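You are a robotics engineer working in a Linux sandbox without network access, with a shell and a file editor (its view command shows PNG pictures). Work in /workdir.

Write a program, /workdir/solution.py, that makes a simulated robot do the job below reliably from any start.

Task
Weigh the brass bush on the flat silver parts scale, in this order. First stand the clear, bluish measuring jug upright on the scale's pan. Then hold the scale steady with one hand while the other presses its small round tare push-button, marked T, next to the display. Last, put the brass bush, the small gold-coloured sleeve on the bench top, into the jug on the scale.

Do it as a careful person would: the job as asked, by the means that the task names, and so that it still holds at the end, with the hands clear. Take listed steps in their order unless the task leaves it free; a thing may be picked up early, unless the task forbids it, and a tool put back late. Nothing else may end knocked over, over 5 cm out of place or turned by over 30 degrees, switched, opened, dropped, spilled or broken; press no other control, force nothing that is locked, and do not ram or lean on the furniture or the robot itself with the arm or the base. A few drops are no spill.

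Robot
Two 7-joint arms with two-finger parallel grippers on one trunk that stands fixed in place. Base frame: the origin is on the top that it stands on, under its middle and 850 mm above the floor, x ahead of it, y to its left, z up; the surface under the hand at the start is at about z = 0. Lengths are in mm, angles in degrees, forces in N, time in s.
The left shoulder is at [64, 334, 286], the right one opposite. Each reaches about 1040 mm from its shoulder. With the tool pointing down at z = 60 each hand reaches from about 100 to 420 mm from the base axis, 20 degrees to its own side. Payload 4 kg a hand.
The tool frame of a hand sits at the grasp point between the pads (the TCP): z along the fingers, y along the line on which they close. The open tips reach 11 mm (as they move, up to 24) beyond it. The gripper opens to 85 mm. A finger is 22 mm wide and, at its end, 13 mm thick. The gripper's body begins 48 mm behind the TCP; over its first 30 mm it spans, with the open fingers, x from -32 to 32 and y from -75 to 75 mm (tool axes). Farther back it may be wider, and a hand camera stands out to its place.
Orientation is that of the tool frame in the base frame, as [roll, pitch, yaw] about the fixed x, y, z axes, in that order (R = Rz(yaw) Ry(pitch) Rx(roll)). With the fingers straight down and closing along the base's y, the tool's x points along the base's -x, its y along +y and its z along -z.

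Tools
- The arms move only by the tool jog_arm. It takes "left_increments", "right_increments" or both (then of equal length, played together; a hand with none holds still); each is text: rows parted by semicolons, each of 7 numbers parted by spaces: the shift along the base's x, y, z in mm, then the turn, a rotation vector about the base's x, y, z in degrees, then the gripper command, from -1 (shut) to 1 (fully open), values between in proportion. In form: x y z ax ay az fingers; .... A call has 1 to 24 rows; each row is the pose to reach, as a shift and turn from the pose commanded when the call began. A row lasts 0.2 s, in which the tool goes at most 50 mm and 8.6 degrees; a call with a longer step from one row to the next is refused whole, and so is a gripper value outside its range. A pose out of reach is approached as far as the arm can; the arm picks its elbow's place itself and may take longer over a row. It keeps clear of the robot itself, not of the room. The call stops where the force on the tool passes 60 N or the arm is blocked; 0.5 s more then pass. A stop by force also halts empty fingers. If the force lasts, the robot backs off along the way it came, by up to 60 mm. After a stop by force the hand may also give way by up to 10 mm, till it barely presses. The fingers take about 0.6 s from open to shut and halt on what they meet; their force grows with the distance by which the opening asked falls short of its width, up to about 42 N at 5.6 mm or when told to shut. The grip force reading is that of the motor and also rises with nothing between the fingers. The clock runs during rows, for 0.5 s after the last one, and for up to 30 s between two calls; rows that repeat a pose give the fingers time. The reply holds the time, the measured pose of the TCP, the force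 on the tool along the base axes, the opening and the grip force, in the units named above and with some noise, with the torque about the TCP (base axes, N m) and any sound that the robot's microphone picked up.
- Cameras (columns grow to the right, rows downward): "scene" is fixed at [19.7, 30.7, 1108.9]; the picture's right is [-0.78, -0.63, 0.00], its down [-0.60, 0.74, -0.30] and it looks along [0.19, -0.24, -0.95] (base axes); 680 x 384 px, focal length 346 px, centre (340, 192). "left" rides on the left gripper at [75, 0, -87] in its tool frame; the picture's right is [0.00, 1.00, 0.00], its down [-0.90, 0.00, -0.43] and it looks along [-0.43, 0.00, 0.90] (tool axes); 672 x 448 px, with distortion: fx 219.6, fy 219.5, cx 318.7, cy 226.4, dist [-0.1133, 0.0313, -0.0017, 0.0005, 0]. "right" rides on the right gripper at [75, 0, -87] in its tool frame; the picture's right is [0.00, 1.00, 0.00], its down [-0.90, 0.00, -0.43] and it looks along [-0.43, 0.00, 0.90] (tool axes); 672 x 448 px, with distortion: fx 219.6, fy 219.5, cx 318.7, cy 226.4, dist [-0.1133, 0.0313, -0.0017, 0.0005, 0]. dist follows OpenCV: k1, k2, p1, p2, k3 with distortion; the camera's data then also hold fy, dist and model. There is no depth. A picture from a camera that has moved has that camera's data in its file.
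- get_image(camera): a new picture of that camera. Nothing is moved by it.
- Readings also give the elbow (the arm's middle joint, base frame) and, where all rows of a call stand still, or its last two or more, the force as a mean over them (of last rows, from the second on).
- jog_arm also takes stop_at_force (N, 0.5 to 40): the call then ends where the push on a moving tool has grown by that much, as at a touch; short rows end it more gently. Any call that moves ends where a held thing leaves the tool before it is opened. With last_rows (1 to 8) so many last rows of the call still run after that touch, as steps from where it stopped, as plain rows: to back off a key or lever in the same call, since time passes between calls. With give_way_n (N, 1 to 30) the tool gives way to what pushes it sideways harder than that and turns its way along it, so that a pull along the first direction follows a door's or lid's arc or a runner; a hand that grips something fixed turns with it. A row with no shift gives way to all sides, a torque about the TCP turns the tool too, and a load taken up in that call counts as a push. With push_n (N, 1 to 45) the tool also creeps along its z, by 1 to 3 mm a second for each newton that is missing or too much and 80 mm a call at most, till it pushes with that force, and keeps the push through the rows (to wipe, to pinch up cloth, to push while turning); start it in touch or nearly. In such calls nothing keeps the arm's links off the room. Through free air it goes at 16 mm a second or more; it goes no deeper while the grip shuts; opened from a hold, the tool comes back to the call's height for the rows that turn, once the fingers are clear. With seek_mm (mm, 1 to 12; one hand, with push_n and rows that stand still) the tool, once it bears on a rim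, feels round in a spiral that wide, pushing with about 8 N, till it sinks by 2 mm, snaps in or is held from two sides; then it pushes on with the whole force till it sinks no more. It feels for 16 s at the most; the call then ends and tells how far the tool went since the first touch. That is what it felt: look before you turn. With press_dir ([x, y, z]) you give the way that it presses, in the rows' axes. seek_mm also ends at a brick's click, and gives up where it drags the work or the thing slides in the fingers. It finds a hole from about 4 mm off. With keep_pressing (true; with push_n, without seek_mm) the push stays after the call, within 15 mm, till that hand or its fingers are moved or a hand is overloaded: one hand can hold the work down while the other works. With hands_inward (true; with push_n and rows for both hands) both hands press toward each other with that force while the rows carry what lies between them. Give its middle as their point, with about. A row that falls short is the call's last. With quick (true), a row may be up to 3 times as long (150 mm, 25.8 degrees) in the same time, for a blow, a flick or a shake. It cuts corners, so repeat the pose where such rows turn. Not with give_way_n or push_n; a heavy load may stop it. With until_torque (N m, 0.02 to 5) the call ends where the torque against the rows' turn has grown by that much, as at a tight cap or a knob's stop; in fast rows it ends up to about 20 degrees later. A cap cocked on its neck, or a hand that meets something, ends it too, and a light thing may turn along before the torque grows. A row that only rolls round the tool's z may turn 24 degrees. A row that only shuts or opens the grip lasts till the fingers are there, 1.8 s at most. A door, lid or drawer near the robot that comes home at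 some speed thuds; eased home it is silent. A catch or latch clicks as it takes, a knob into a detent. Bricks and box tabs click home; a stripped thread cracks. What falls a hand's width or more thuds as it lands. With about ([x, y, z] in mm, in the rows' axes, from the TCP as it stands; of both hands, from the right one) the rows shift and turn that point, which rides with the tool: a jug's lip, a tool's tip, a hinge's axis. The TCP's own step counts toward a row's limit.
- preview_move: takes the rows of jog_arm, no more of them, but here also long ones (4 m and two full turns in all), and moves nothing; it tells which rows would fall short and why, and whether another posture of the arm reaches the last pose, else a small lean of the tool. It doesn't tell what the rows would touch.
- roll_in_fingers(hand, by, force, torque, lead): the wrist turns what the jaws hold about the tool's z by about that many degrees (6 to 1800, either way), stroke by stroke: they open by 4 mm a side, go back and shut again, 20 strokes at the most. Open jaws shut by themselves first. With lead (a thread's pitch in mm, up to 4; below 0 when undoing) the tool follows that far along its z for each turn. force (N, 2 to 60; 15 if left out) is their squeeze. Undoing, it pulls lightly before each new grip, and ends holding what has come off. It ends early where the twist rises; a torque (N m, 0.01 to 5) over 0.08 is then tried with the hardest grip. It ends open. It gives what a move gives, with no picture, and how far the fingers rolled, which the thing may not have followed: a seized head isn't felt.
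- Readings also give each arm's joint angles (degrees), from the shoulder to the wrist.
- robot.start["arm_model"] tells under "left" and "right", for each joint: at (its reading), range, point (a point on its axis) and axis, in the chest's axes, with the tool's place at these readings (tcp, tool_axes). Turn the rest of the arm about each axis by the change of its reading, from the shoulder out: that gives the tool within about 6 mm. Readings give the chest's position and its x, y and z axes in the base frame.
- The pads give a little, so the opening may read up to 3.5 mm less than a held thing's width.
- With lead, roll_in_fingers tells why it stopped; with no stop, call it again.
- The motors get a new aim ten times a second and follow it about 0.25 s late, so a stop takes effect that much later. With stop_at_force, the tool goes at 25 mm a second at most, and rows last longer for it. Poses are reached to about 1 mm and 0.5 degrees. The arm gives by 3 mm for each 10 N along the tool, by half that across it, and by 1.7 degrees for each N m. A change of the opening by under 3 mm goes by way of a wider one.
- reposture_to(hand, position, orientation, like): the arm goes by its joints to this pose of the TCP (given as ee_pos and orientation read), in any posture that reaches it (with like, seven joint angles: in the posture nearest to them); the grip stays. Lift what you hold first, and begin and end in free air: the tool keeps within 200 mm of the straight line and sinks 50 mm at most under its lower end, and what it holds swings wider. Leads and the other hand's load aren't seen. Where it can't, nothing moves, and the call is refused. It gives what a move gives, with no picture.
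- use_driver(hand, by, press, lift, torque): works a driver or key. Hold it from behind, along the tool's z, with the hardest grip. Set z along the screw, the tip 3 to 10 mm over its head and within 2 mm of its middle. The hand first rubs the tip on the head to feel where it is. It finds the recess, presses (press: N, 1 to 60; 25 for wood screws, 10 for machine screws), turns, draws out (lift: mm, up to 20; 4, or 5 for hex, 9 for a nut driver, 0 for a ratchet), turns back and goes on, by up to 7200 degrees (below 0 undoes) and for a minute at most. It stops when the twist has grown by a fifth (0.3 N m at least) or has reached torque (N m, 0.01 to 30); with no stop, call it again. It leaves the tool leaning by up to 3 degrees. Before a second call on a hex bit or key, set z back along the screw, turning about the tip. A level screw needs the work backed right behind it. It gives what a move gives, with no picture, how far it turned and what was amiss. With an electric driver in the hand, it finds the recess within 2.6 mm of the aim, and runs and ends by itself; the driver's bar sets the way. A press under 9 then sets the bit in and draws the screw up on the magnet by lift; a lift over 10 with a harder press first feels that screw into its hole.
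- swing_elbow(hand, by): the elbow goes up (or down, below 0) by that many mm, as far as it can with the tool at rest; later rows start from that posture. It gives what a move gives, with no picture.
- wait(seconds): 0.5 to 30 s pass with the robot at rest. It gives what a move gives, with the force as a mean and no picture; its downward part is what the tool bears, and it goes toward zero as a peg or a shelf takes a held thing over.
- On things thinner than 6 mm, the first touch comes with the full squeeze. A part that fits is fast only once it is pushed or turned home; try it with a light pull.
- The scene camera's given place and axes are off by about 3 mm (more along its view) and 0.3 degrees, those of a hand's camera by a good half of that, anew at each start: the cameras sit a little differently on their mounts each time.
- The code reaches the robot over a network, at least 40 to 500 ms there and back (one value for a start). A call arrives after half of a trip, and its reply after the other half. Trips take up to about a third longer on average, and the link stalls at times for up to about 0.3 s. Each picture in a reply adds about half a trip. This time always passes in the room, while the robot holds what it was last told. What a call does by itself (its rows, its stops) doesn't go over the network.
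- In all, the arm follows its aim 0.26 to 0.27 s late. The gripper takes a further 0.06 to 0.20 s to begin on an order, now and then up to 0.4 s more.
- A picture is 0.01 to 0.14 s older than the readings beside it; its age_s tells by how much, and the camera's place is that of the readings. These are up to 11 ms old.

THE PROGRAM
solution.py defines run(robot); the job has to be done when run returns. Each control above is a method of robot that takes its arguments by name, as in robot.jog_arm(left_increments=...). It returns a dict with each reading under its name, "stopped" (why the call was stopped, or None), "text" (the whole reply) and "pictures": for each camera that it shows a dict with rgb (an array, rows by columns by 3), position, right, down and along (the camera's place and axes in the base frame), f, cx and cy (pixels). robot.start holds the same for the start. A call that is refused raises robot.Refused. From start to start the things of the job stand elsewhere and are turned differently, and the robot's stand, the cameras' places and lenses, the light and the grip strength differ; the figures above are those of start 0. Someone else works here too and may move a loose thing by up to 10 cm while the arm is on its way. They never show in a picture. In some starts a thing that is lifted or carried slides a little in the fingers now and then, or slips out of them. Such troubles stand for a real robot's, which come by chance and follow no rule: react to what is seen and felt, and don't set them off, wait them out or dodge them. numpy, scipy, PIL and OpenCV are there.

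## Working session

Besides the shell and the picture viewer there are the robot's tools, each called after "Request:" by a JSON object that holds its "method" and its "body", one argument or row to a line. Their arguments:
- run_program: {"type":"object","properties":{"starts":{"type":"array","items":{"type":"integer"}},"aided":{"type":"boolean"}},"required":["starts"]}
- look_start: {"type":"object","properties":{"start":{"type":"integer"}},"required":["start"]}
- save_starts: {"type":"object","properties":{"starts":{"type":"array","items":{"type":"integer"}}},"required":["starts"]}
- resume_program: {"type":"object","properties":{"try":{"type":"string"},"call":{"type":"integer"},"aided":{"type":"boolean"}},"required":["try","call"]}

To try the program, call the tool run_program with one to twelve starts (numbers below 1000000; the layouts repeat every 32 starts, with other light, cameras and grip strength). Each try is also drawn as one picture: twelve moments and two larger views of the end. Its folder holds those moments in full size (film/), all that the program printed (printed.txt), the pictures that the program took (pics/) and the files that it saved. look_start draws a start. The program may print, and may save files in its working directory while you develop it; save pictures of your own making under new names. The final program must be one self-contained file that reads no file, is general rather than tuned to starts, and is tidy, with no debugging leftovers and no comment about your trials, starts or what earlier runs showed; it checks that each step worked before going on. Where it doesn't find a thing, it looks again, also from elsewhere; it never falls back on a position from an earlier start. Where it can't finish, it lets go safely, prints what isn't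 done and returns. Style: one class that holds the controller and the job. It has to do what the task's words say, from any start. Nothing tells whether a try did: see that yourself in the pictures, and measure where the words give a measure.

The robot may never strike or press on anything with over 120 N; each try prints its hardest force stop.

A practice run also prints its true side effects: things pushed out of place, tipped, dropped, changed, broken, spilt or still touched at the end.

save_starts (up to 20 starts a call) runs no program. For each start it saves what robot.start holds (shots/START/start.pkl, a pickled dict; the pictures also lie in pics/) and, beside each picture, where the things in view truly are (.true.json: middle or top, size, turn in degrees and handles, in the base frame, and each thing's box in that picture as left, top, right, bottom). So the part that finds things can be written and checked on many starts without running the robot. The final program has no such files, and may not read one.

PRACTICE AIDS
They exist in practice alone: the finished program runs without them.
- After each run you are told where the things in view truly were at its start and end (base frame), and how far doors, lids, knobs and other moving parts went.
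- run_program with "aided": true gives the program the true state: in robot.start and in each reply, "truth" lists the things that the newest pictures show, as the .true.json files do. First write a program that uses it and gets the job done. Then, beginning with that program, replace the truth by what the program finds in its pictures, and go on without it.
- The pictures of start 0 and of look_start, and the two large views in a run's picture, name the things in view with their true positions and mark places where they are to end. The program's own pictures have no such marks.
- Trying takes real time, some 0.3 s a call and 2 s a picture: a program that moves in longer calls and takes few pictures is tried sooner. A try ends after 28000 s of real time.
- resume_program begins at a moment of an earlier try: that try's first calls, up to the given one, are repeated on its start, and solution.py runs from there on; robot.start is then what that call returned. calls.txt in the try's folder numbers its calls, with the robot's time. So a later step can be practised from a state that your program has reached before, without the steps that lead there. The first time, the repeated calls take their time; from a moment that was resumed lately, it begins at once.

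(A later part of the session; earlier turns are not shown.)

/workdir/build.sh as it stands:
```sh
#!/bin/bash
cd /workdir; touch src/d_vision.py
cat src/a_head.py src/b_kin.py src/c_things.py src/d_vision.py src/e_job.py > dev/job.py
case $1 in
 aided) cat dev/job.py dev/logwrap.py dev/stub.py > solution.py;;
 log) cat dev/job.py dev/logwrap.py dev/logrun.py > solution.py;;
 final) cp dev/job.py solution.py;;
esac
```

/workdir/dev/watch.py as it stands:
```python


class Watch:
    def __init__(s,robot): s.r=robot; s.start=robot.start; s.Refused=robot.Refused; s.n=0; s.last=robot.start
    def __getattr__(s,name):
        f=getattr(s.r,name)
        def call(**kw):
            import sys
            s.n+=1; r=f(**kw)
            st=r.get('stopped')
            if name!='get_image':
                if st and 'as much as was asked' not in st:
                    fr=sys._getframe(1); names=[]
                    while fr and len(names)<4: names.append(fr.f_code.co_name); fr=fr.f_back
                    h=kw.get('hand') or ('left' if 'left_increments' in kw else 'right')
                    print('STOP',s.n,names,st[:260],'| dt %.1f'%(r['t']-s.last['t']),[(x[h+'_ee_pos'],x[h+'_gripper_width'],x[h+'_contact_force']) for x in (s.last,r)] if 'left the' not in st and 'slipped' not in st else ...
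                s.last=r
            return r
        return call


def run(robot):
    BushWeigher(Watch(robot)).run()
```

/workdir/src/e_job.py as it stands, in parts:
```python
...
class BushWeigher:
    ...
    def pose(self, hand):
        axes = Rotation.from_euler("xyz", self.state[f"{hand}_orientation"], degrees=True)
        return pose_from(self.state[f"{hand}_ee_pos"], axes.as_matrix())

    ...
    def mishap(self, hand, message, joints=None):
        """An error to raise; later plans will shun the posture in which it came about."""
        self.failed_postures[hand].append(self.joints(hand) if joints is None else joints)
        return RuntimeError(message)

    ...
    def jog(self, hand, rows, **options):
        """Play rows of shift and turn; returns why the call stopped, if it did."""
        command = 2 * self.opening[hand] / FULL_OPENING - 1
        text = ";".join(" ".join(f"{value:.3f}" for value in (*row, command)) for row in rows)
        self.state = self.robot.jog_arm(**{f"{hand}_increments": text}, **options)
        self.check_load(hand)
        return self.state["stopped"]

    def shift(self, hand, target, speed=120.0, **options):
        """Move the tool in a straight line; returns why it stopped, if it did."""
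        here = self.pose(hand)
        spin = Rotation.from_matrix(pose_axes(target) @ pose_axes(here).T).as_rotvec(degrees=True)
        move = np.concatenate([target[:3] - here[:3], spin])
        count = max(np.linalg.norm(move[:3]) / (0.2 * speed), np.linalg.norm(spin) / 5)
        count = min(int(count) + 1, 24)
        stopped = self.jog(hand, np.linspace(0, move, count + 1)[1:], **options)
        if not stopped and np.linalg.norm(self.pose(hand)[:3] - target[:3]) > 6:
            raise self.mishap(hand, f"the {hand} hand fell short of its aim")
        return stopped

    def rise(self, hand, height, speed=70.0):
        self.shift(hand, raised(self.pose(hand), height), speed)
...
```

Request:
{"method": "run_program", "body": {
  "starts": [6159,6164,6165,6166,6167,6168,6169,6170,6171,6172,6173,6174]
}}

```text
start 6159: the program ran to its end; ended at 219 s after 106 calls; force stops 0; side effects: none; picture: runs/071_start6159/film.png
truly, at the start (base frame, mm): measuring jug middle [358.0, -352.0, 73.0], turned -87.0 degrees; parts scale pan top [215.0, 16.0, 18.0], turned -78.0 degrees; parts scale middle [197.0, 12.0, 9.0], turned -78.0 degrees; parts scale tare button middle [124.0, -59.0, 19.0], slid to -0.0 (shut 0.0, open 2.0); brass bush middle [426.0, 354.0, 16.0], turned 101.0 degrees; jug top [357.0, -337.0, 4.0], turned -87.0 degrees; spray degreaser trigger middle [657.0, 64.0, 225.0], turned to -0.0 degrees (shut 0.0, open 20.0); rubber stamp middle [530.0, 50.0, 39.0], turned -90.0 degrees
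truly, at the end (base frame, mm): measuring jug middle [226.0, 17.0, 91.0], turned 7.0 degrees; parts scale pan top [215.0, 16.0, 18.0], turned -78.0 degrees; parts scale middle [197.0, 12.0, 9.0], turned -78.0 degrees; parts scale tare button middle [124.0, -59.0, 19.0], slid to -0.0 (shut 0.0, open 2.0); brass bush middle [210.0, 13.0, 38.0], turned -54.0 degrees; jug top [212.0, 16.0, 22.0], turned 7.0 degrees; orange blank middle [330.0, 510.0, 69.0], turned 30.0 degrees; lid middle [670.0, -520.0, 210.0], turned -90.0 degrees; green plug gauge middle [520.0, 490.0, 64.0], turned -90.0 degrees; microfibre cloth middle [342.0, -592.0, 3.0]; red plug gauge middle [540.0, 390.0, 64.0], turned -90.0 degrees; sponge middle [535.0, -530.0, 16.0]; washer middle [510.0, -368.0, 1.0], turned -90.0 degrees
truly, parts that move: parts scale tare button slides from 0 (shut) to 2 (open) mm: -0 at the start, -0 to 1.6 on the way, -0 at the end; spray degreaser trigger turns from 0 (shut) to 20 (open) degrees: -0 at the start, -0 to -0 on the way, -0 at the end; right bench drawer slides from 0 (shut) to 380 (open) mm: 0 at the start, 0 to 0 on the way, 0 at the end
look for jug [364.0, -389.0]
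Done.

start 6164: the program ran to its end; ended at 256 s after 130 calls; force stops 0; side effects: none; picture: runs/071_start6164/film.png
truly, at the start (base frame, mm): measuring jug middle [245.0, -360.0, 73.0], turned 37.0 degrees; parts scale pan top [269.0, -88.0, 18.0], turned -105.0 degrees; parts scale middle [252.0, -83.0, 9.0], turned -105.0 degrees; parts scale tare button middle [155.0, -114.0, 19.0], slid to -0.0 (shut 0.0, open 2.0); brass bush middle [145.0, 237.0, 16.0], turned 65.0 degrees; jug top [233.0, -369.0, 4.0], turned 37.0 degrees; spray degreaser trigger middle [657.0, -136.0, 225.0], turned to -0.0 degrees (shut 0.0, open 20.0); steel parts dish middle [460.0, -370.0, 21.0], turned -90.0 degrees; lid middle [670.0, -720.0, 210.0], turned -90.0 degrees; washer middle [510.0, -500.0, 1.0], turned -90.0 degrees; washer middle [521.0, -534.0, 1.0], turned -90.0 degrees; washer middle [510.0, -568.0, 1.0], turned -90.0 degrees; washer middle [622.0, -372.0, 15.0], turned 128.0 degrees; nut middle [615.0, -342.0, 18.0], turned -121.0 degrees
truly, at the end (base frame, mm): measuring jug middle [287.0, -84.0, 91.0], turned 17.0 degrees; parts scale pan top [269.0, -88.0, 18.0], turned -105.0 degrees; parts scale middle [252.0, -83.0, 9.0], turned -105.0 degrees; parts scale tare button middle [155.0, -114.0, 19.0], slid to -0.0 (shut 0.0, open 2.0); brass bush middle [275.0, -102.0, 38.0], turned 11.0 degrees; jug top [273.0, -89.0, 22.0], turned 17.0 degrees; orange blank middle [330.0, 570.0, 69.0], turned 70.0 degrees; orange blank middle [330.0, 310.0, 69.0], turned 30.0 degrees; orange blank middle [522.0, 582.0, 73.0], turned -10.0 degrees; steel parts dish middle [460.0, -370.0, 21.0], turned -90.0 degrees; washer middle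 [510.0, -500.0, 1.0], turned -90.0 degrees; green plug gauge middle [520.0, 290.0, 64.0], turned -90.0 degrees; washer middle [521.0, -534.0, 1.0], turned -90.0 degrees; washer middle [510.0, -568.0, 1.0], turned -90.0 degrees; orange blank middle [655.0, 455.0, 73.0], turned -50.0 degrees
truly, parts that move: parts scale tare button slides from 0 (shut) to 2 (open) mm: -0 at the start, -0 to 1.5 on the way, -0 at the end; spray degreaser trigger turns from 0 (shut) to 20 (open) degrees: -0 at the start, -0 to -0 on the way, -0 at the end; right bench drawer slides from 0 (shut) to 380 (open) mm: 0 at the start, 0 to 0 on the way, 0 at the end
look for jug [277.0, -339.0]
Setback: the jug has slid down in the fingers.
Setback: the bush slipped out of the right hand.
STOP 100 ['jog', 'retreat', 'recover', 'attempt'] stopped in row 1 (right hand): the held thing left the tool; the commanded pose is now the measured one | dt 0.9  None
Done.

start 6165: the program ran to its end; ended at 202 s after 105 calls; force stops 0; side effects: none; picture: runs/071_start6165/film.png
truly, at the start (base frame, mm): measuring jug middle [245.0, -274.0, 73.0], turned 137.0 degrees; parts scale pan top [209.0, 2.0, 18.0], turned -45.0 degrees; parts scale middle [196.0, -11.0, 9.0], turned -45.0 degrees; parts scale tare button middle [174.0, -111.0, 19.0], slid to -0.0 (shut 0.0, open 2.0); brass bush middle [225.0, 305.0, 16.0], turned 179.0 degrees; jug top [256.0, -284.0, 4.0], turned 137.0 degrees; spray degreaser trigger middle [657.0, 64.0, 225.0], turned to -0.0 degrees (shut 0.0, open 20.0); steel parts dish middle [460.0, -170.0, 21.0], turned -90.0 degrees; washer middle [510.0, -300.0, 1.0], turned -90.0 degrees; washer middle [510.0, -368.0, 1.0], turned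 -90.0 degrees; washer middle [521.0, -334.0, 1.0], turned -90.0 degrees; lid middle [670.0, -520.0, 210.0], turned -90.0 degrees
truly, at the end (base frame, mm): measuring jug middle [212.0, 22.0, 91.0], turned 72.0 degrees; parts scale pan top [209.0, 2.0, 18.0], turned -45.0 degrees; parts scale middle [196.0, -11.0, 9.0], turned -45.0 degrees; parts scale tare button middle [174.0, -111.0, 19.0], slid to -0.0 (shut 0.0, open 2.0); brass bush middle [205.0, 7.0, 38.0], turned 143.0 degrees; jug top [208.0, 8.0, 22.0], turned 72.0 degrees; orange blank middle [330.0, 510.0, 69.0], turned 30.0 degrees; lid middle [670.0, -520.0, 210.0], turned -90.0 degrees; green plug gauge middle [520.0, 490.0, 64.0], turned -90.0 degrees; red plug gauge middle [540.0, 390.0, 64.0], turned -90.0 degrees; microfibre cloth middle [342.0, -592.0, 3.0]; sponge middle [535.0, -530.0, 16.0]; washer middle [510.0, -368.0, 1.0], turned -90.0 degrees
truly, parts that move: parts scale tare button slides from 0 (shut) to 2 (open) mm: -0 at the start, -0 to 1.6 on the way, -0 at the end; spray degreaser trigger turns from 0 (shut) to 20 (open) degrees: -0 at the start, -0 to -0 on the way, -0 at the end; right bench drawer slides from 0 (shut) to 380 (open) mm: 0 at the start, 0 to 0 on the way, 0 at the end; left bench drawer slides from 0 (shut) to 380 (open) mm: 0 at the start, 0 to 0 on the way, 0 at the end
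look for jug [220.0, -254.0]
Setback: the bush is not where it was seen before.
Done.

start 6166: the program ran to its end; ended at 186 s after 98 calls; force stops 0; side effects: none; picture: runs/071_start6166/film.png
truly, at the start (base frame, mm): measuring jug middle [193.0, -25.0, 73.0], turned -132.0 degrees; parts scale pan top [269.0, -501.0, 18.0], turned 81.0 degrees; parts scale middle [287.0, -504.0, 9.0], turned 81.0 degrees; parts scale tare button middle [381.0, -463.0, 19.0], slid to -0.0 (shut 0.0, open 2.0); brass bush middle [249.0, -715.0, 16.0], turned -91.0 degrees; jug top [203.0, -14.0, 4.0], turned -132.0 degrees
truly, at the end (base frame, mm): measuring jug middle [257.0, -508.0, 91.0], turned -159.0 degrees; parts scale pan top [269.0, -501.0, 18.0], turned 81.0 degrees; parts scale middle [287.0, -504.0, 9.0], turned 81.0 degrees; parts scale tare button middle [381.0, -463.0, 19.0], slid to -0.0 (shut 0.0, open 2.0); brass bush middle [273.0, -498.0, 38.0], turned -71.0 degrees; jug top [270.0, -502.0, 22.0], turned -159.0 degrees
truly, parts that move: parts scale tare button slides from 0 (shut) to 2 (open) mm: -0 at the start, -0 to 1.7 on the way, -0 at the end; right bench drawer slides from 0 (shut) to 380 (open) mm: 0 at the start, 0 to 0 on the way, 0 at the end; left bench drawer slides from 0 (shut) to 380 (open) mm: 0 at the start, 0 to 0 on the way, 0 at the end
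look for jug [165.0, -61.0]
Done.

start 6167: the program ran to its end; ended at 192 s after 98 calls; force stops 0; side effects: none; picture: runs/071_start6167/film.png
truly, at the start (base frame, mm): measuring jug middle [53.0, -205.0, 73.0], turned 0.0 degrees; parts scale pan top [254.0, -6.0, 18.0], turned -79.0 degrees; parts scale middle [236.0, -9.0, 9.0], turned -79.0 degrees; parts scale tare button middle [162.0, -79.0, 19.0], slid to -0.0 (shut 0.0, open 2.0); brass bush middle [166.0, 306.0, 16.0], turned 36.0 degrees; jug top [38.0, -205.0, 4.0], turned 0.0 degrees; spray degreaser trigger middle [607.0, 14.0, 225.0], turned to -0.0 degrees (shut 0.0, open 20.0); steel parts dish middle [410.0, -220.0, 21.0], turned -90.0 degrees; spray degreaser middle [620.0, -20.0, 135.0], turned -70.0 degrees; rubber stamp middle [480.0, 0.0, 39.0], turned -90.0 degrees; nut middle [565.0, -192.0, 18.0], turned -121.0 degrees; washer middle [460.0, -350.0, 1.0], turned -90.0 degrees; washer middle [572.0, -223.0, 15.0], turned 128.0 degrees; ten millimetre gauge block middle [490.0, 111.0, 5.0], turned -83.0 degrees; wing nut middle [584.0, -168.0, 24.0], turned -157.0 degrees; bolt middle [598.0, -198.0, 23.0], turned 90.0 degrees
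truly, at the end (base frame, mm): measuring jug middle [270.0, -8.0, 91.0], turned 8.0 degrees; parts scale pan top [254.0, -6.0, 18.0], turned -79.0 degrees; parts scale middle [236.0, -9.0, 9.0], turned -79.0 degrees; parts scale tare button middle [162.0, -79.0, 19.0], slid to -0.0 (shut 0.0, open 2.0); brass bush middle [255.0, -23.0, 38.0], turned -41.0 degrees; jug top [256.0, -10.0, 22.0], turned 8.0 degrees; orange blank middle [280.0, 460.0, 69.0], turned 30.0 degrees; lid middle [620.0, -570.0, 210.0], turned -90.0 degrees; green plug gauge middle [470.0, 440.0, 64.0], turned -90.0 degrees; red plug gauge middle [490.0, 340.0, 64.0], turned -90.0 degrees; washer middle [460.0, -418.0, 1.0], turned -90.0 degrees; orange blank middle [280.0, 720.0, 69.0], turned 70.0 degrees; washer middle [471.0, -384.0, 1.0], turned -90.0 degrees; sponge middle [485.0, -580.0, 16.0]; washer middle [460.0, -350.0, 1.0], turned -90.0 degrees; water bottle middle [620.0, -570.0, 107.0], turned -90.0 degrees
truly, parts that move: parts scale tare button slides from 0 (shut) to 2 (open) mm: -0 at the start, -0 to 1.6 on the way, -0 at the end; spray degreaser trigger turns from 0 (shut) to 20 (open) degrees: -0 at the start, -0 to -0 on the way, -0 at the end; right bench drawer slides from 0 (shut) to 380 (open) mm: 0 at the start, 0 to 0 on the way, 0 at the end; left bench drawer slides from 0 (shut) to 380 (open) mm: 0 at the start, 0 to 0 on the way, 0 at the end
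look for jug [88.0, -197.0]
Done.

start 6168: the program ran to its end; ended at 200 s after 102 calls; force stops 0; side effects: none; picture: runs/071_start6168/film.png
truly, at the start (base frame, mm): measuring jug middle [274.0, -362.0, 73.0], turned -166.0 degrees; parts scale pan top [210.0, 109.0, 18.0], turned -114.0 degrees; parts scale middle [194.0, 116.0, 9.0], turned -114.0 degrees; parts scale tare button middle [93.0, 101.0, 19.0], slid to -0.0 (shut 0.0, open 2.0); brass bush middle [331.0, 375.0, 16.0], turned 129.0 degrees; jug top [288.0, -358.0, 4.0], turned -166.0 degrees; spray degreaser trigger middle [657.0, 64.0, 225.0], turned to -0.0 degrees (shut 0.0, open 20.0); inspection card middle [430.0, 250.0, 1.0], turned -90.0 degrees; rubber stamp middle [530.0, 50.0, 39.0], turned -90.0 degrees; steel parts dish middle [460.0, -170.0, 21.0], turned -90.0 degrees; ten millimetre gauge block middle [540.0, 161.0, 5.0], turned -83.0 degrees; twenty millimetre gauge block middle [540.0, 209.0, 5.0], turned -87.0 degrees; thirty millimetre gauge block middle [540.0, 257.0, 5.0], turned -91.0 degrees
truly, at the end (base frame, mm): measuring jug middle [220.0, 97.0, 91.0], turned -54.0 degrees; parts scale pan top [210.0, 109.0, 18.0], turned -114.0 degrees; parts scale middle [194.0, 116.0, 9.0], turned -114.0 degrees; brass bush middle [212.0, 114.0, 38.0], turned -117.0 degrees; jug top [211.0, 109.0, 22.0], turned -54.0 degrees; orange blank middle [330.0, 510.0, 69.0], turned 30.0 degrees; lid middle [670.0, -520.0, 210.0], turned -90.0 degrees; green plug gauge middle [520.0, 490.0, 64.0], turned -90.0 degrees; microfibre cloth middle [342.0, -592.0, 3.0]; red plug gauge middle [540.0, 390.0, 64.0], turned -90.0 degrees; sponge middle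 [535.0, -530.0, 16.0]; washer middle [510.0, -368.0, 1.0], turned -90.0 degrees
truly, parts that move: parts scale tare button slides from 0 (shut) to 2 (open) mm: -0 at the start, -0 to 1.7 on the way, -0 at the end; spray degreaser trigger turns from 0 (shut) to 20 (open) degrees: -0 at the start, -0 to -0 on the way, -0 at the end
look for jug [233.0, -377.0]
Done.

start 6169: the program ran to its end; ended at 248 s after 133 calls; force stops 0; side effects: none; picture: runs/071_start6169/film.png
truly, at the start (base frame, mm): measuring jug middle [224.0, -38.0, 73.0], turned 42.0 degrees; parts scale pan top [161.0, -570.0, 18.0], turned 89.0 degrees; parts scale middle [179.0, -570.0, 9.0], turned 89.0 degrees; parts scale tare button middle [266.0, -516.0, 19.0], slid to -0.0 (shut 0.0, open 2.0); brass bush middle [259.0, -428.0, 16.0], turned -57.0 degrees; jug top [213.0, -48.0, 4.0], turned 42.0 degrees
truly, at the end (base frame, mm): measuring jug middle [158.0, -593.0, 91.0], turned -117.0 degrees; parts scale pan top [161.0, -570.0, 18.0], turned 89.0 degrees; parts scale middle [179.0, -570.0, 9.0], turned 89.0 degrees; parts scale tare button middle [266.0, -516.0, 19.0], slid to -0.0 (shut 0.0, open 2.0); brass bush middle [158.0, -570.0, 38.0], turned -74.0 degrees; jug top [165.0, -580.0, 22.0], turned -117.0 degrees
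truly, parts that move: parts scale tare button slides from 0 (shut) to 2 (open) mm: -0 at the start, -0 to 2 on the way, -0 at the end; right bench drawer slides from 0 (shut) to 380 (open) mm: 0 at the start, 0 to 0 on the way, 0 at the end; left bench drawer slides from 0 (shut) to 380 (open) mm: 0 at the start, 0 to 0 on the way, 0 at the end
look for jug [251.0, -14.0]
Setback: the left hand fell short of its aim.
Setback: the bush is not where it was seen before.
Done.

start 6170: the program ran to its end; ended at 198 s after 93 calls; force stops 0; side effects: none; picture: runs/071_start6170/film.png
truly, at the start (base frame, mm): measuring jug middle [276.0, 293.0, 73.0], turned -108.0 degrees; parts scale pan top [246.0, -110.0, 18.0], turned 127.0 degrees; parts scale middle [260.0, -99.0, 9.0], turned 127.0 degrees; parts scale tare button middle [295.0, -3.0, 19.0], slid to -0.0 (shut 0.0, open 2.0); brass bush middle [264.0, -387.0, 16.0], turned -73.0 degrees; jug top [281.0, 307.0, 4.0], turned -108.0 degrees
truly, at the end (base frame, mm): measuring jug middle [238.0, -119.0, 91.0], turned -145.0 degrees; parts scale pan top [246.0, -110.0, 18.0], turned 127.0 degrees; parts scale middle [260.0, -99.0, 9.0], turned 127.0 degrees; parts scale tare button middle [295.0, -3.0, 19.0], slid to -0.0 (shut 0.0, open 2.0); brass bush middle [251.0, -106.0, 38.0], turned -50.0 degrees; jug top [250.0, -110.0, 22.0], turned -145.0 degrees
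truly, parts that move: parts scale tare button slides from 0 (shut) to 2 (open) mm: -0 at the start, -0 to 1.6 on the way, -0 at the end
look for jug [266.0, 259.0]
Done.

start 6171: the program ran to its end; ended at 189 s after 100 calls; force stops 0; side effects: none; picture: runs/071_start6171/film.png
truly, at the start (base frame, mm): measuring jug middle [292.0, 178.0, 73.0], turned 75.0 degrees; parts scale pan top [266.0, -170.0, 18.0], turned 106.0 degrees; parts scale middle [283.0, -165.0, 9.0], turned 106.0 degrees; parts scale tare button middle [350.0, -88.0, 19.0], slid to -0.0 (shut 0.0, open 2.0); brass bush middle [200.0, -483.0, 16.0], turned -177.0 degrees; jug top [288.0, 164.0, 4.0], turned 75.0 degrees
truly, at the end (base frame, mm): measuring jug middle [252.0, -169.0, 91.0], turned 168.0 degrees; parts scale pan top [266.0, -170.0, 18.0], turned 106.0 degrees; parts scale middle [283.0, -165.0, 9.0], turned 106.0 degrees; parts scale tare button middle [350.0, -88.0, 19.0], slid to -0.0 (shut 0.0, open 2.0); brass bush middle [270.0, -162.0, 38.0], turned -170.0 degrees; jug top [266.0, -172.0, 22.0], turned 168.0 degrees
truly, parts that move: parts scale tare button slides from 0 (shut) to 2 (open) mm: -0 at the start, -0 to 1.5 on the way, -0 at the end; left bench drawer slides from 0 (shut) to 380 (open) mm: 0 at the start, 0 to 0 on the way, 0 at the end
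look for jug [301.0, 213.0]
Setback: the jug is not where it was seen before.
Done.

start 6172: the program ran to its end; ended at 182 s after 99 calls; force stops 0; side effects: none; picture: runs/071_start6172/film.png
truly, at the start (base frame, mm): measuring jug middle [243.0, 66.0, 73.0], turned -4.0 degrees; parts scale pan top [415.0, 257.0, 18.0], turned -179.0 degrees; parts scale middle [414.0, 275.0, 9.0], turned -179.0 degrees; parts scale tare button middle [357.0, 359.0, 19.0], slid to -0.0 (shut 0.0, open 2.0); brass bush middle [445.0, 122.0, 16.0], turned 77.0 degrees; jug top [228.0, 67.0, 4.0], turned -4.0 degrees; spray degreaser trigger middle [414.0, -308.0, 225.0], turned to -0.0 degrees (shut 0.0, open 20.0); rubber stamp middle [400.0, -180.0, 39.0], turned 180.0 degrees; inspection card middle [600.0, -80.0, 1.0], turned 180.0 degrees; ten millimetre gauge block middle [511.0, -190.0, 5.0], turned -173.0 degrees; twenty millimetre gauge block middle [559.0, -190.0, 5.0], turned -177.0 degrees; spray degreaser middle [380.0, -320.0, 135.0], turned -160.0 degrees; thirty millimetre gauge block middle [607.0, -190.0, 5.0], turned 179.0 degrees
truly, at the end (base frame, mm): measuring jug middle [411.0, 248.0, 91.0], turned -121.0 degrees; parts scale pan top [415.0, 257.0, 18.0], turned -179.0 degrees; parts scale middle [414.0, 275.0, 9.0], turned -179.0 degrees; parts scale tare button middle [357.0, 359.0, 19.0], slid to -0.0 (shut 0.0, open 2.0); brass bush middle [425.0, 259.0, 38.0], turned 99.0 degrees; jug top [418.0, 261.0, 22.0], turned -121.0 degrees; spray degreaser trigger middle [414.0, -308.0, 225.0], turned to -0.0 degrees (shut 0.0, open 20.0); spray degreaser middle [380.0, -320.0, 135.0], turned -160.0 degrees;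 nut middle [232.0, -316.0, 18.0], turned -174.0 degrees; washer middle [208.0, -335.0, 15.0], turned -165.0 degrees; nut middle [192.0, -322.0, 23.0], turned 141.0 degrees; wing nut middle [232.0, -284.0, 24.0], turned 113.0 degrees; nut middle [177.0, -328.0, 18.0], turned -83.0 degrees; bolt middle [202.0, -298.0, 23.0], turned 0.0 degrees; steel parts dish middle [200.0, -300.0, 21.0], turned 180.0 degrees; nut middle [208.0, -265.0, 18.0], turned 149.0 degrees
truly, parts that move: parts scale tare button slides from 0 (shut) to 2 (open) mm: -0 at the start, -0 to 1.5 on the way, -0 at the end; spray degreaser trigger turns from 0 (shut) to 20 (open) degrees: -0 at the start, -0 to -0 on the way, -0 at the end; left bench drawer slides from 0 (shut) to 380 (open) mm: 0 at the start, 0 to 0 on the way, 0 at the end
look for jug [280.0, 61.0]
Setback: the jug is not where it was seen before.
Done.

start 6173: the program ran to its end; ended at 180 s after 90 calls; force stops 0; side effects: none; picture: runs/071_start6173/film.png
truly, at the start (base frame, mm): measuring jug middle [299.0, 103.0, 73.0], turned 109.0 degrees; parts scale pan top [272.0, -151.0, 18.0], turned 99.0 degrees; parts scale middle [290.0, -148.0, 9.0], turned 99.0 degrees; parts scale tare button middle [366.0, -80.0, 19.0], slid to -0.0 (shut 0.0, open 2.0); brass bush middle [89.0, -143.0, 16.0], turned 35.0 degrees; jug top [304.0, 89.0, 4.0], turned 109.0 degrees
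truly, at the end (base frame, mm): measuring jug middle [256.0, -148.0, 91.0], turned 160.0 degrees; parts scale pan top [272.0, -151.0, 18.0], turned 99.0 degrees; parts scale middle [290.0, -148.0, 9.0], turned 99.0 degrees; parts scale tare button middle [366.0, -80.0, 19.0], slid to -0.0 (shut 0.0, open 2.0); brass bush middle [272.0, -157.0, 38.0], turned 134.0 degrees; jug top [270.0, -153.0, 22.0], turned 160.0 degrees
truly, parts that move: parts scale tare button slides from 0 (shut) to 2 (open) mm: -0 at the start, -0 to 1.4 on the way, -0 at the end; left bench drawer slides from 0 (shut) to 380 (open) mm: 0 at the start, 0 to 0 on the way, 0 at the end; spray degreaser trigger turns from 0 (shut) to 20 (open) degrees: -0 at the start, -0 to -0 on the way, -0 at the end
look for jug [289.0, 146.0]
Done.

start 6174: the program ran to its end; ended at 219 s after 107 calls; force stops 0; side effects: none; picture: runs/071_start6174/film.png
truly, at the start (base frame, mm): measuring jug middle [130.0, -545.0, 73.0], turned 116.0 degrees; parts scale pan top [222.0, -141.0, 18.0], turned -76.0 degrees; parts scale middle [205.0, -145.0, 9.0], turned -76.0 degrees; parts scale tare button middle [135.0, -219.0, 19.0], slid to -0.0 (shut 0.0, open 2.0); brass bush middle [102.0, 180.0, 16.0], turned 8.0 degrees; jug top [136.0, -558.0, 4.0], turned 116.0 degrees; spray degreaser trigger middle [657.0, -136.0, 225.0], turned to -0.0 degrees (shut 0.0, open 20.0)
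truly, at the end (base frame, mm): measuring jug middle [242.0, -142.0, 91.0], turned -16.0 degrees; parts scale pan top [222.0, -141.0, 18.0], turned -76.0 degrees; parts scale middle [205.0, -145.0, 9.0], turned -76.0 degrees; parts scale tare button middle [135.0, -219.0, 19.0], slid to -0.0 (shut 0.0, open 2.0); brass bush middle [222.0, -145.0, 38.0], turned 104.0 degrees; jug top [228.0, -138.0, 22.0], turned -16.0 degrees; orange blank middle [330.0, 570.0, 69.0], turned 70.0 degrees; orange blank middle [330.0, 310.0, 69.0], turned 30.0 degrees; orange blank middle [522.0, 582.0, 73.0], turned -10.0 degrees; steel parts dish middle [460.0, -370.0, 21.0], turned -90.0 degrees; washer middle [510.0, -500.0, 1.0], turned -90.0 degrees; green plug gauge middle [520.0, 290.0, 64.0], turned -90.0 degrees; washer middle [521.0, -534.0, 1.0], turned -90.0 degrees; washer middle [510.0, -568.0, 1.0], turned -90.0 degrees; orange blank middle [655.0, 455.0, 73.0], turned -50.0 degrees
truly, parts that move: parts scale tare button slides from 0 (shut) to 2 (open) mm: -0 at the start, -0 to 1.6 on the way, -0 at the end; spray degreaser trigger turns from 0 (shut) to 20 (open) degrees: -0 at the start, -0 to -0 on the way, -0 at the end
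look for jug [101.0, -517.0]
Done.
```

```bash
cd /workdir; python3 - <<'E'
p='src/e_job.py'; s=open(p).read()
old='''        """Move the tool in a straight line; returns why it stopped, if it did."""
'''
new='''        """Move the tool in a straight line; tells whether a touch that it felt for stopped it."""
'''
assert old in s; s=s.replace(old,new)
old='''        stopped = self.jog(hand, np.linspace(0, move, count + 1)[1:], **options)
        if not stopped and np.linalg.norm(self.pose(hand)[:3] - target[:3]) > 6:
            raise self.mishap(hand, f"the {hand} hand fell short of its aim")
        return stopped
'''
new='''        stopped = self.jog(hand, np.linspace(0, move, count + 1)[1:], **options)
        touched = bool(stopped) and "stop_at_force" in options
        if not touched and np.linalg.norm(self.pose(hand)[:3] - target[:3]) > 6:
            raise self.mishap(hand, f"the {hand} hand fell short of its aim")
        return touched
'''
assert old in s; s=s.replace(old,new)
open(p,'w').write(s)
E
./build.sh none; grep -n "self.shift(" src/e_job.py; sed -i "s/if st and 'as much as was asked' not in st:/if st and 'as much as was asked' not in st and 'left the tool' not in st:/" dev/watch.py; cat dev/job.py dev/watch.py > solution.py
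```

```text
178:        self.shift(hand, raised(self.pose(hand), height), speed)
465:            met = self.shift(hand, pose_from(*tool_frame(hand, corner)), speed=25, stop_at_force=3)
484:            if self.shift(hand, raised(grasp_pose(place), height), speed=25, stop_at_force=5):
542:        self.shift(hand, floor, speed=20, stop_at_force=3)
596:            self.shift(hand, raised(grasp_pose(target), hover))
597:            touched = self.shift(hand, raised(grasp_pose(target), -25), speed=12, stop_at_force=3)
651:        if (self.shift(hand, raised(pose, 12), stop_at_force=4)
652:                or not self.shift(hand, raised(pose, -8), speed=8, stop_at_force=3)):
667:            if self.shift(hand, raised(aim, 7), speed=60, stop_at_force=4):
669:            self.shift(hand, raised(aim, -8), speed=5, stop_at_force=6)
770:            self.shift(hand, raised(drawn_back, height), speed=70)
797:            self.shift(hand, raised(pose, self.DROP_HOVER - 8))
798:            touched = self.shift(hand, pose, speed=25, stop_at_force=3)
```

Request:
{"method": "run_program", "body": {
  "starts": [6177,6178,6179,6180,6190,6193,6194,6195,6198,6201,6202,6203]
}}

```text
start 6177: the program ran to its end; ended at 195 s after 104 calls; force stops 0; side effects: none; picture: runs/072_start6177/film.png
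truly, at the start (base frame, mm): measuring jug middle [254.0, -61.0, 73.0], turned 111.0 degrees; parts scale pan top [220.0, -611.0, 18.0], turned 103.0 degrees; parts scale middle [237.0, -607.0, 9.0], turned 103.0 degrees; parts scale tare button middle [309.0, -534.0, 19.0], slid to -0.0 (shut 0.0, open 2.0); brass bush middle [51.0, -711.0, 16.0], turned 96.0 degrees; jug top [259.0, -75.0, 4.0], turned 111.0 degrees
truly, at the end (base frame, mm): measuring jug middle [206.0, -606.0, 91.0], turned 159.0 degrees; parts scale pan top [220.0, -611.0, 18.0], turned 103.0 degrees; parts scale middle [237.0, -607.0, 9.0], turned 103.0 degrees; parts scale tare button middle [309.0, -534.0, 19.0], slid to -0.0 (shut 0.0, open 2.0); brass bush middle [222.0, -611.0, 38.0], turned 116.0 degrees; jug top [219.0, -611.0, 22.0], turned 159.0 degrees
truly, parts that move: parts scale tare button slides from 0 (shut) to 2 (open) mm: -0 at the start, -0 to 1.2 on the way, -0 at the end; right bench drawer slides from 0 (shut) to 380 (open) mm: 0 at the start, 0 to 0 on the way, 0 at the end; left bench drawer slides from 0 (shut) to 380 (open) mm: 0 at the start, 0 to 0 on the way, 0 at the end
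Done.

start 6178: the program ran to its end; ended at 201 s after 94 calls; force stops 0; side effects: none; picture: runs/072_start6178/film.png
truly, at the start (base frame, mm): measuring jug middle [203.0, -180.0, 73.0], turned 150.0 degrees; parts scale pan top [263.0, -551.0, 18.0], turned 133.0 degrees; parts scale middle [276.0, -539.0, 9.0], turned 133.0 degrees; parts scale tare button middle [301.0, -440.0, 19.0], slid to -0.0 (shut 0.0, open 2.0); brass bush middle [45.0, -637.0, 16.0], turned -132.0 degrees; jug top [216.0, -187.0, 4.0], turned 150.0 degrees
truly, at the end (base frame, mm): measuring jug middle [246.0, -547.0, 91.0], turned 162.0 degrees; parts scale pan top [263.0, -551.0, 18.0], turned 133.0 degrees; parts scale middle [276.0, -539.0, 9.0], turned 133.0 degrees; parts scale tare button middle [301.0, -440.0, 19.0], slid to -0.0 (shut 0.0, open 2.0); brass bush middle [263.0, -552.0, 38.0], turned -26.0 degrees; jug top [260.0, -551.0, 22.0], turned 162.0 degrees
truly, parts that move: parts scale tare button slides from 0 (shut) to 2 (open) mm: -0 at the start, -0 to 1.4 on the way, -0 at the end; right bench drawer slides from 0 (shut) to 380 (open) mm: 0 at the start, 0 to 0 on the way, 0 at the end; left bench drawer slides from 0 (shut) to 380 (open) mm: 0 at the start, 0 to 0 on the way, 0 at the end; spray degreaser trigger turns from 0 (shut) to 20 (open) degrees: -0 at the start, -0 to -0 on the way, -0 at the end
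Done.

start 6179: the program ran to its end; ended at 191 s after 88 calls; force stops 0; side effects: none; picture: runs/072_start6179/film.png
truly, at the start (base frame, mm): measuring jug middle [132.0, 94.0, 73.0], turned -92.0 degrees; parts scale pan top [171.0, -119.0, 18.0], turned 93.0 degrees; parts scale middle [189.0, -118.0, 9.0], turned 93.0 degrees; parts scale tare button middle [272.0, -59.0, 19.0], slid to -0.0 (shut 0.0, open 2.0); brass bush middle [243.0, -268.0, 16.0], turned -43.0 degrees; jug top [133.0, 109.0, 4.0], turned -92.0 degrees
truly, at the end (base frame, mm): measuring jug middle [158.0, -129.0, 91.0], turned -145.0 degrees; parts scale pan top [171.0, -119.0, 18.0], turned 93.0 degrees; parts scale middle [189.0, -118.0, 9.0], turned 93.0 degrees; parts scale tare button middle [272.0, -59.0, 19.0], slid to -0.0 (shut 0.0, open 2.0); brass bush middle [171.0, -118.0, 38.0], turned -79.0 degrees; jug top [170.0, -121.0, 22.0], turned -145.0 degrees
truly, parts that move: parts scale tare button slides from 0 (shut) to 2 (open) mm: -0 at the start, -0 to 1.5 on the way, -0 at the end; right bench drawer slides from 0 (shut) to 380 (open) mm: 0 at the start, 0 to 0 on the way, 0 at the end
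Done.

start 6180: the program ran to its end; ended at 181 s after 91 calls; force stops 0; side effects: none; picture: runs/072_start6180/film.png
truly, at the start (base frame, mm): measuring jug middle [271.0, 232.0, 73.0], turned 27.0 degrees; parts scale pan top [188.0, -105.0, 18.0], turned 125.0 degrees; parts scale middle [203.0, -95.0, 9.0], turned 125.0 degrees; parts scale tare button middle [243.0, -1.0, 19.0], slid to -0.0 (shut 0.0, open 2.0); brass bush middle [177.0, -293.0, 16.0], turned 134.0 degrees; jug top [258.0, 225.0, 4.0], turned 27.0 degrees
truly, at the end (base frame, mm): measuring jug middle [187.0, -122.0, 91.0], turned -82.0 degrees; parts scale pan top [188.0, -105.0, 18.0], turned 125.0 degrees; parts scale middle [203.0, -95.0, 9.0], turned 125.0 degrees; parts scale tare button middle [243.0, -1.0, 19.0], slid to -0.0 (shut 0.0, open 2.0); brass bush middle [182.0, -105.0, 38.0], turned -173.0 degrees; jug top [185.0, -107.0, 22.0], turned -82.0 degrees
truly, parts that move: parts scale tare button slides from 0 (shut) to 2 (open) mm: -0 at the start, -0 to 1.7 on the way, -0 at the end
Done.

start 6190: the program ran to its end; ended at 213 s after 97 calls; force stops 0; side effects: none; picture: runs/072_start6190/film.png
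truly, at the start (base frame, mm): measuring jug middle [159.0, 184.0, 73.0], turned 86.0 degrees; parts scale pan top [171.0, -159.0, 18.0], turned 102.0 degrees; parts scale middle [189.0, -155.0, 9.0], turned 102.0 degrees; parts scale tare button middle [262.0, -84.0, 19.0], slid to -0.0 (shut 0.0, open 2.0); brass bush middle [328.0, -364.0, 16.0], turned -14.0 degrees; jug top [158.0, 169.0, 4.0], turned 86.0 degrees
truly, at the end (base frame, mm): measuring jug middle [162.0, -147.0, 91.0], turned 132.0 degrees; parts scale pan top [171.0, -159.0, 18.0], turned 102.0 degrees; parts scale middle [189.0, -155.0, 9.0], turned 102.0 degrees; parts scale tare button middle [262.0, -84.0, 19.0], slid to -0.0 (shut 0.0, open 2.0); brass bush middle [169.0, -165.0, 38.0], turned 66.0 degrees; jug top [172.0, -158.0, 22.0], turned 132.0 degrees
truly, parts that move: parts scale tare button slides from 0 (shut) to 2 (open) mm: -0 at the start, -0 to 1.6 on the way, -0 at the end; right bench drawer slides from 0 (shut) to 380 (open) mm: 0 at the start, 0 to 0 on the way, 0 at the end; left bench drawer slides from 0 (shut) to 380 (open) mm: 0 at the start, 0 to 0 on the way, 0 at the end
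Done.

start 6193: the program ran to its end; ended at 198 s after 95 calls; force stops 0; side effects: none; picture: runs/072_start6193/film.png
truly, at the start (base frame, mm): measuring jug middle [224.0, 258.0, 73.0], turned -154.0 degrees; parts scale pan top [218.0, -128.0, 18.0], turned 133.0 degrees; parts scale middle [231.0, -116.0, 9.0], turned 133.0 degrees; parts scale tare button middle [257.0, -17.0, 19.0], slid to -0.0 (shut 0.0, open 2.0); brass bush middle [0.0, -230.0, 16.0], turned -101.0 degrees; jug top [237.0, 264.0, 4.0], turned -154.0 degrees
truly, at the end (base frame, mm): measuring jug middle [206.0, -135.0, 91.0], turned -138.0 degrees; parts scale pan top [218.0, -128.0, 18.0], turned 133.0 degrees; parts scale middle [231.0, -116.0, 9.0], turned 133.0 degrees; parts scale tare button middle [257.0, -17.0, 19.0], slid to -0.0 (shut 0.0, open 2.0); brass bush middle [217.0, -120.0, 38.0], turned -54.0 degrees; jug top [217.0, -126.0, 22.0], turned -138.0 degrees
truly, parts that move: parts scale tare button slides from 0 (shut) to 2 (open) mm: -0 at the start, -0 to 1.6 on the way, -0 at the end; right bench drawer slides from 0 (shut) to 380 (open) mm: 0 at the start, 0 to 0 on the way, 0 at the end; spray degreaser trigger turns from 0 (shut) to 20 (open) degrees: -0 at the start, -0 to -0 on the way, -0 at the end
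Done.

start 6194: the program ran to its end; ended at 166 s after 84 calls; force stops 0; side effects: none; picture: runs/072_start6194/film.png
truly, at the start (base frame, mm): measuring jug middle [286.0, 261.0, 73.0], turned 45.0 degrees; parts scale pan top [184.0, -79.0, 18.0], turned 84.0 degrees; parts scale middle [202.0, -81.0, 9.0], turned 84.0 degrees; parts scale tare button middle [294.0, -36.0, 19.0], slid to -0.0 (shut 0.0, open 2.0); brass bush middle [234.0, -374.0, 16.0], turned 134.0 degrees; jug top [276.0, 251.0, 4.0], turned 45.0 degrees
truly, at the end (base frame, mm): measuring jug middle [175.0, -69.0, 91.0], turned 117.0 degrees; parts scale pan top [184.0, -79.0, 18.0], turned 84.0 degrees; parts scale middle [202.0, -81.0, 9.0], turned 84.0 degrees; parts scale tare button middle [294.0, -36.0, 19.0], slid to -0.0 (shut 0.0, open 2.0); brass bush middle [187.0, -83.0, 38.0], turned 53.0 degrees; jug top [182.0, -82.0, 22.0], turned 117.0 degrees
truly, parts that move: parts scale tare button slides from 0 (shut) to 2 (open) mm: -0 at the start, -0 to 1.6 on the way, -0 at the end; left bench drawer slides from 0 (shut) to 380 (open) mm: 0 at the start, 0 to 0 on the way, 0 at the end
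Done.

start 6195: the program ran to its end; ended at 304 s after 135 calls; force stops 0; side effects: none; picture: runs/072_start6195/film.png
truly, at the start (base frame, mm): measuring jug middle [275.0, 39.0, 73.0], turned -12.0 degrees; parts scale pan top [283.0, -181.0, 18.0], turned 83.0 degrees; parts scale middle [301.0, -183.0, 9.0], turned 83.0 degrees; parts scale tare button middle [393.0, -138.0, 19.0], slid to -0.0 (shut 0.0, open 2.0); brass bush middle [218.0, -412.0, 16.0], turned -136.0 degrees; jug top [261.0, 42.0, 4.0], turned -12.0 degrees
truly, at the end (base frame, mm): measuring jug middle [268.0, -193.0, 91.0], turned -151.0 degrees; parts scale pan top [283.0, -181.0, 18.0], turned 83.0 degrees; parts scale middle [301.0, -183.0, 9.0], turned 83.0 degrees; parts scale tare button middle [393.0, -138.0, 19.0], slid to -0.0 (shut 0.0, open 2.0); brass bush middle [283.0, -179.0, 38.0], turned -90.0 degrees; jug top [281.0, -186.0, 22.0], turned -151.0 degrees
truly, parts that move: parts scale tare button slides from 0 (shut) to 2 (open) mm: -0 at the start, -0 to 1.6 on the way, -0 at the end; right bench drawer slides from 0 (shut) to 380 (open) mm: 0 at the start, 0 to 0 on the way, 0 at the end; left bench drawer slides from 0 (shut) to 380 (open) mm: 0 at the start, 0 to 0 on the way, 0 at the end
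Setback: the bush is not where it was seen before.
Setback: the bush slipped out of the left hand.
Setback: the bush slipped out of the left hand.
Done.

start 6198: the program ran to its end; ended at 203 s after 95 calls; force stops 0; side effects: none; picture: runs/072_start6198/film.png
truly, at the start (base frame, mm): measuring jug middle [193.0, -25.0, 73.0], turned -132.0 degrees; parts scale pan top [269.0, -501.0, 18.0], turned 81.0 degrees; parts scale middle [287.0, -504.0, 9.0], turned 81.0 degrees; parts scale tare button middle [381.0, -463.0, 19.0], slid to -0.0 (shut 0.0, open 2.0); brass bush middle [249.0, -715.0, 16.0], turned -91.0 degrees; jug top [203.0, -14.0, 4.0], turned -132.0 degrees
truly, at the end (base frame, mm): measuring jug middle [256.0, -508.0, 91.0], turned -155.0 degrees; parts scale pan top [269.0, -501.0, 18.0], turned 81.0 degrees; parts scale middle [287.0, -504.0, 9.0], turned 81.0 degrees; parts scale tare button middle [381.0, -463.0, 19.0], slid to -0.0 (shut 0.0, open 2.0); brass bush middle [267.0, -490.0, 38.0], turned -68.0 degrees; jug top [269.0, -502.0, 22.0], turned -155.0 degrees
truly, parts that move: parts scale tare button slides from 0 (shut) to 2 (open) mm: -0 at the start, -0 to 2 on the way, -0 at the end; right bench drawer slides from 0 (shut) to 380 (open) mm: 0 at the start, 0 to 0 on the way, 0 at the end; left bench drawer slides from 0 (shut) to 380 (open) mm: 0 at the start, 0 to 0 on the way, 0 at the end
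Done.

start 6201: the program ran to its end; ended at 232 s after 114 calls; force stops 0; side effects: none; picture: runs/072_start6201/film.png
truly, at the start (base frame, mm): measuring jug middle [224.0, -38.0, 73.0], turned 42.0 degrees; parts scale pan top [161.0, -570.0, 18.0], turned 89.0 degrees; parts scale middle [179.0, -570.0, 9.0], turned 89.0 degrees; parts scale tare button middle [266.0, -516.0, 19.0], slid to -0.0 (shut 0.0, open 2.0); brass bush middle [259.0, -428.0, 16.0], turned -57.0 degrees; jug top [213.0, -48.0, 4.0], turned 42.0 degrees
truly, at the end (base frame, mm): measuring jug middle [154.0, -582.0, 91.0], turned -123.0 degrees; parts scale middle [179.0, -570.0, 9.0], turned 89.0 degrees; parts scale tare button middle [266.0, -516.0, 19.0], slid to -0.0 (shut 0.0, open 2.0); brass bush middle [164.0, -567.0, 38.0], turned -62.0 degrees
truly, parts that move: parts scale tare button slides from 0 (shut) to 2 (open) mm: -0 at the start, -0 to 1.4 on the way, -0 at the end; left bench drawer slides from 0 (shut) to 380 (open) mm: 0 at the start, 0 to 0 on the way, 0 at the end
Setback: the jug has slid down in the fingers.
Done.

start 6202: the program ran to its end; ended at 220 s after 114 calls; force stops 0; side effects: none; picture: runs/072_start6202/film.png
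truly, at the start (base frame, mm): measuring jug middle [276.0, 293.0, 73.0], turned -108.0 degrees; parts scale pan top [246.0, -110.0, 18.0], turned 127.0 degrees; parts scale middle [260.0, -99.0, 9.0], turned 127.0 degrees; parts scale tare button middle [295.0, -3.0, 19.0], slid to -0.0 (shut 0.0, open 2.0); brass bush middle [264.0, -387.0, 16.0], turned -73.0 degrees; jug top [281.0, 307.0, 4.0], turned -108.0 degrees
truly, at the end (base frame, mm): measuring jug middle [238.0, -113.0, 91.0], turned -153.0 degrees; parts scale pan top [246.0, -110.0, 18.0], turned 127.0 degrees; parts scale middle [260.0, -99.0, 9.0], turned 127.0 degrees; parts scale tare button middle [295.0, -3.0, 19.0], slid to -0.0 (shut 0.0, open 2.0); brass bush middle [255.0, -105.0, 38.0], turned -40.0 degrees; jug top [251.0, -107.0, 22.0], turned -153.0 degrees
truly, parts that move: parts scale tare button slides from 0 (shut) to 2 (open) mm: -0 at the start, -0 to 1.6 on the way, -0 at the end; right bench drawer slides from 0 (shut) to 380 (open) mm: 0 at the start, 0 to 0 on the way, 0 at the end
Setback: the jug is not where it was seen before.
Setback: the bush slipped out of the left hand.
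Done.

start 6203: the program ran to its end; ended at 262 s after 144 calls; force stops 0; side effects: none; picture: runs/072_start6203/film.png
truly, at the start (base frame, mm): measuring jug middle [292.0, 178.0, 73.0], turned 75.0 degrees; parts scale pan top [266.0, -170.0, 18.0], turned 106.0 degrees; parts scale middle [283.0, -165.0, 9.0], turned 106.0 degrees; parts scale tare button middle [350.0, -88.0, 19.0], slid to -0.0 (shut 0.0, open 2.0); brass bush middle [200.0, -483.0, 16.0], turned -177.0 degrees; jug top [288.0, 164.0, 4.0], turned 75.0 degrees
truly, at the end (base frame, mm): measuring jug middle [266.0, -159.0, 91.0], turned 108.0 degrees; parts scale pan top [266.0, -170.0, 18.0], turned 106.0 degrees; parts scale middle [283.0, -165.0, 9.0], turned 106.0 degrees; parts scale tare button middle [350.0, -88.0, 19.0], slid to -0.0 (shut 0.0, open 2.0); brass bush middle [279.0, -173.0, 38.0], turned 136.0 degrees; jug top [270.0, -173.0, 22.0], turned 108.0 degrees
truly, parts that move: parts scale tare button slides from 0 (shut) to 2 (open) mm: -0 at the start, -0 to 1.6 on the way, -0 at the end; right bench drawer slides from 0 (shut) to 380 (open) mm: 0 at the start, 0 to 0 on the way, 0 at the end; left bench drawer slides from 0 (shut) to 380 (open) mm: 0 at the start, 0 to 0 on the way, 0 at the end
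Setback: the jug is not where it was seen before.
Setback: the jug met something on its way.
Setback: the bush slipped out of the left hand.
Done.
```

```bash
cd /workdir; cat build.sh; ./build.sh final; cp solution.py dev/final_g.py; wc solution.py; awk 'length>102' solution.py | head; grep -n "open(\|pickle\|truth\|imwrite\|\.save" solution.py; python3 -m pyflakes solution.py 2>&1 | head
```

```text
#!/bin/bash
cd /workdir; touch src/d_vision.py
cat src/a_head.py src/b_kin.py src/c_things.py src/d_vision.py src/e_job.py > dev/job.py
case $1 in
 aided) cat dev/job.py dev/logwrap.py dev/stub.py > solution.py;;
 log) cat dev/job.py dev/logwrap.py dev/logrun.py > solution.py;;
 final) cp dev/job.py solution.py;;
esac
 1571  9008 77367 solution.py
python3.13: No module named pyflakes
```

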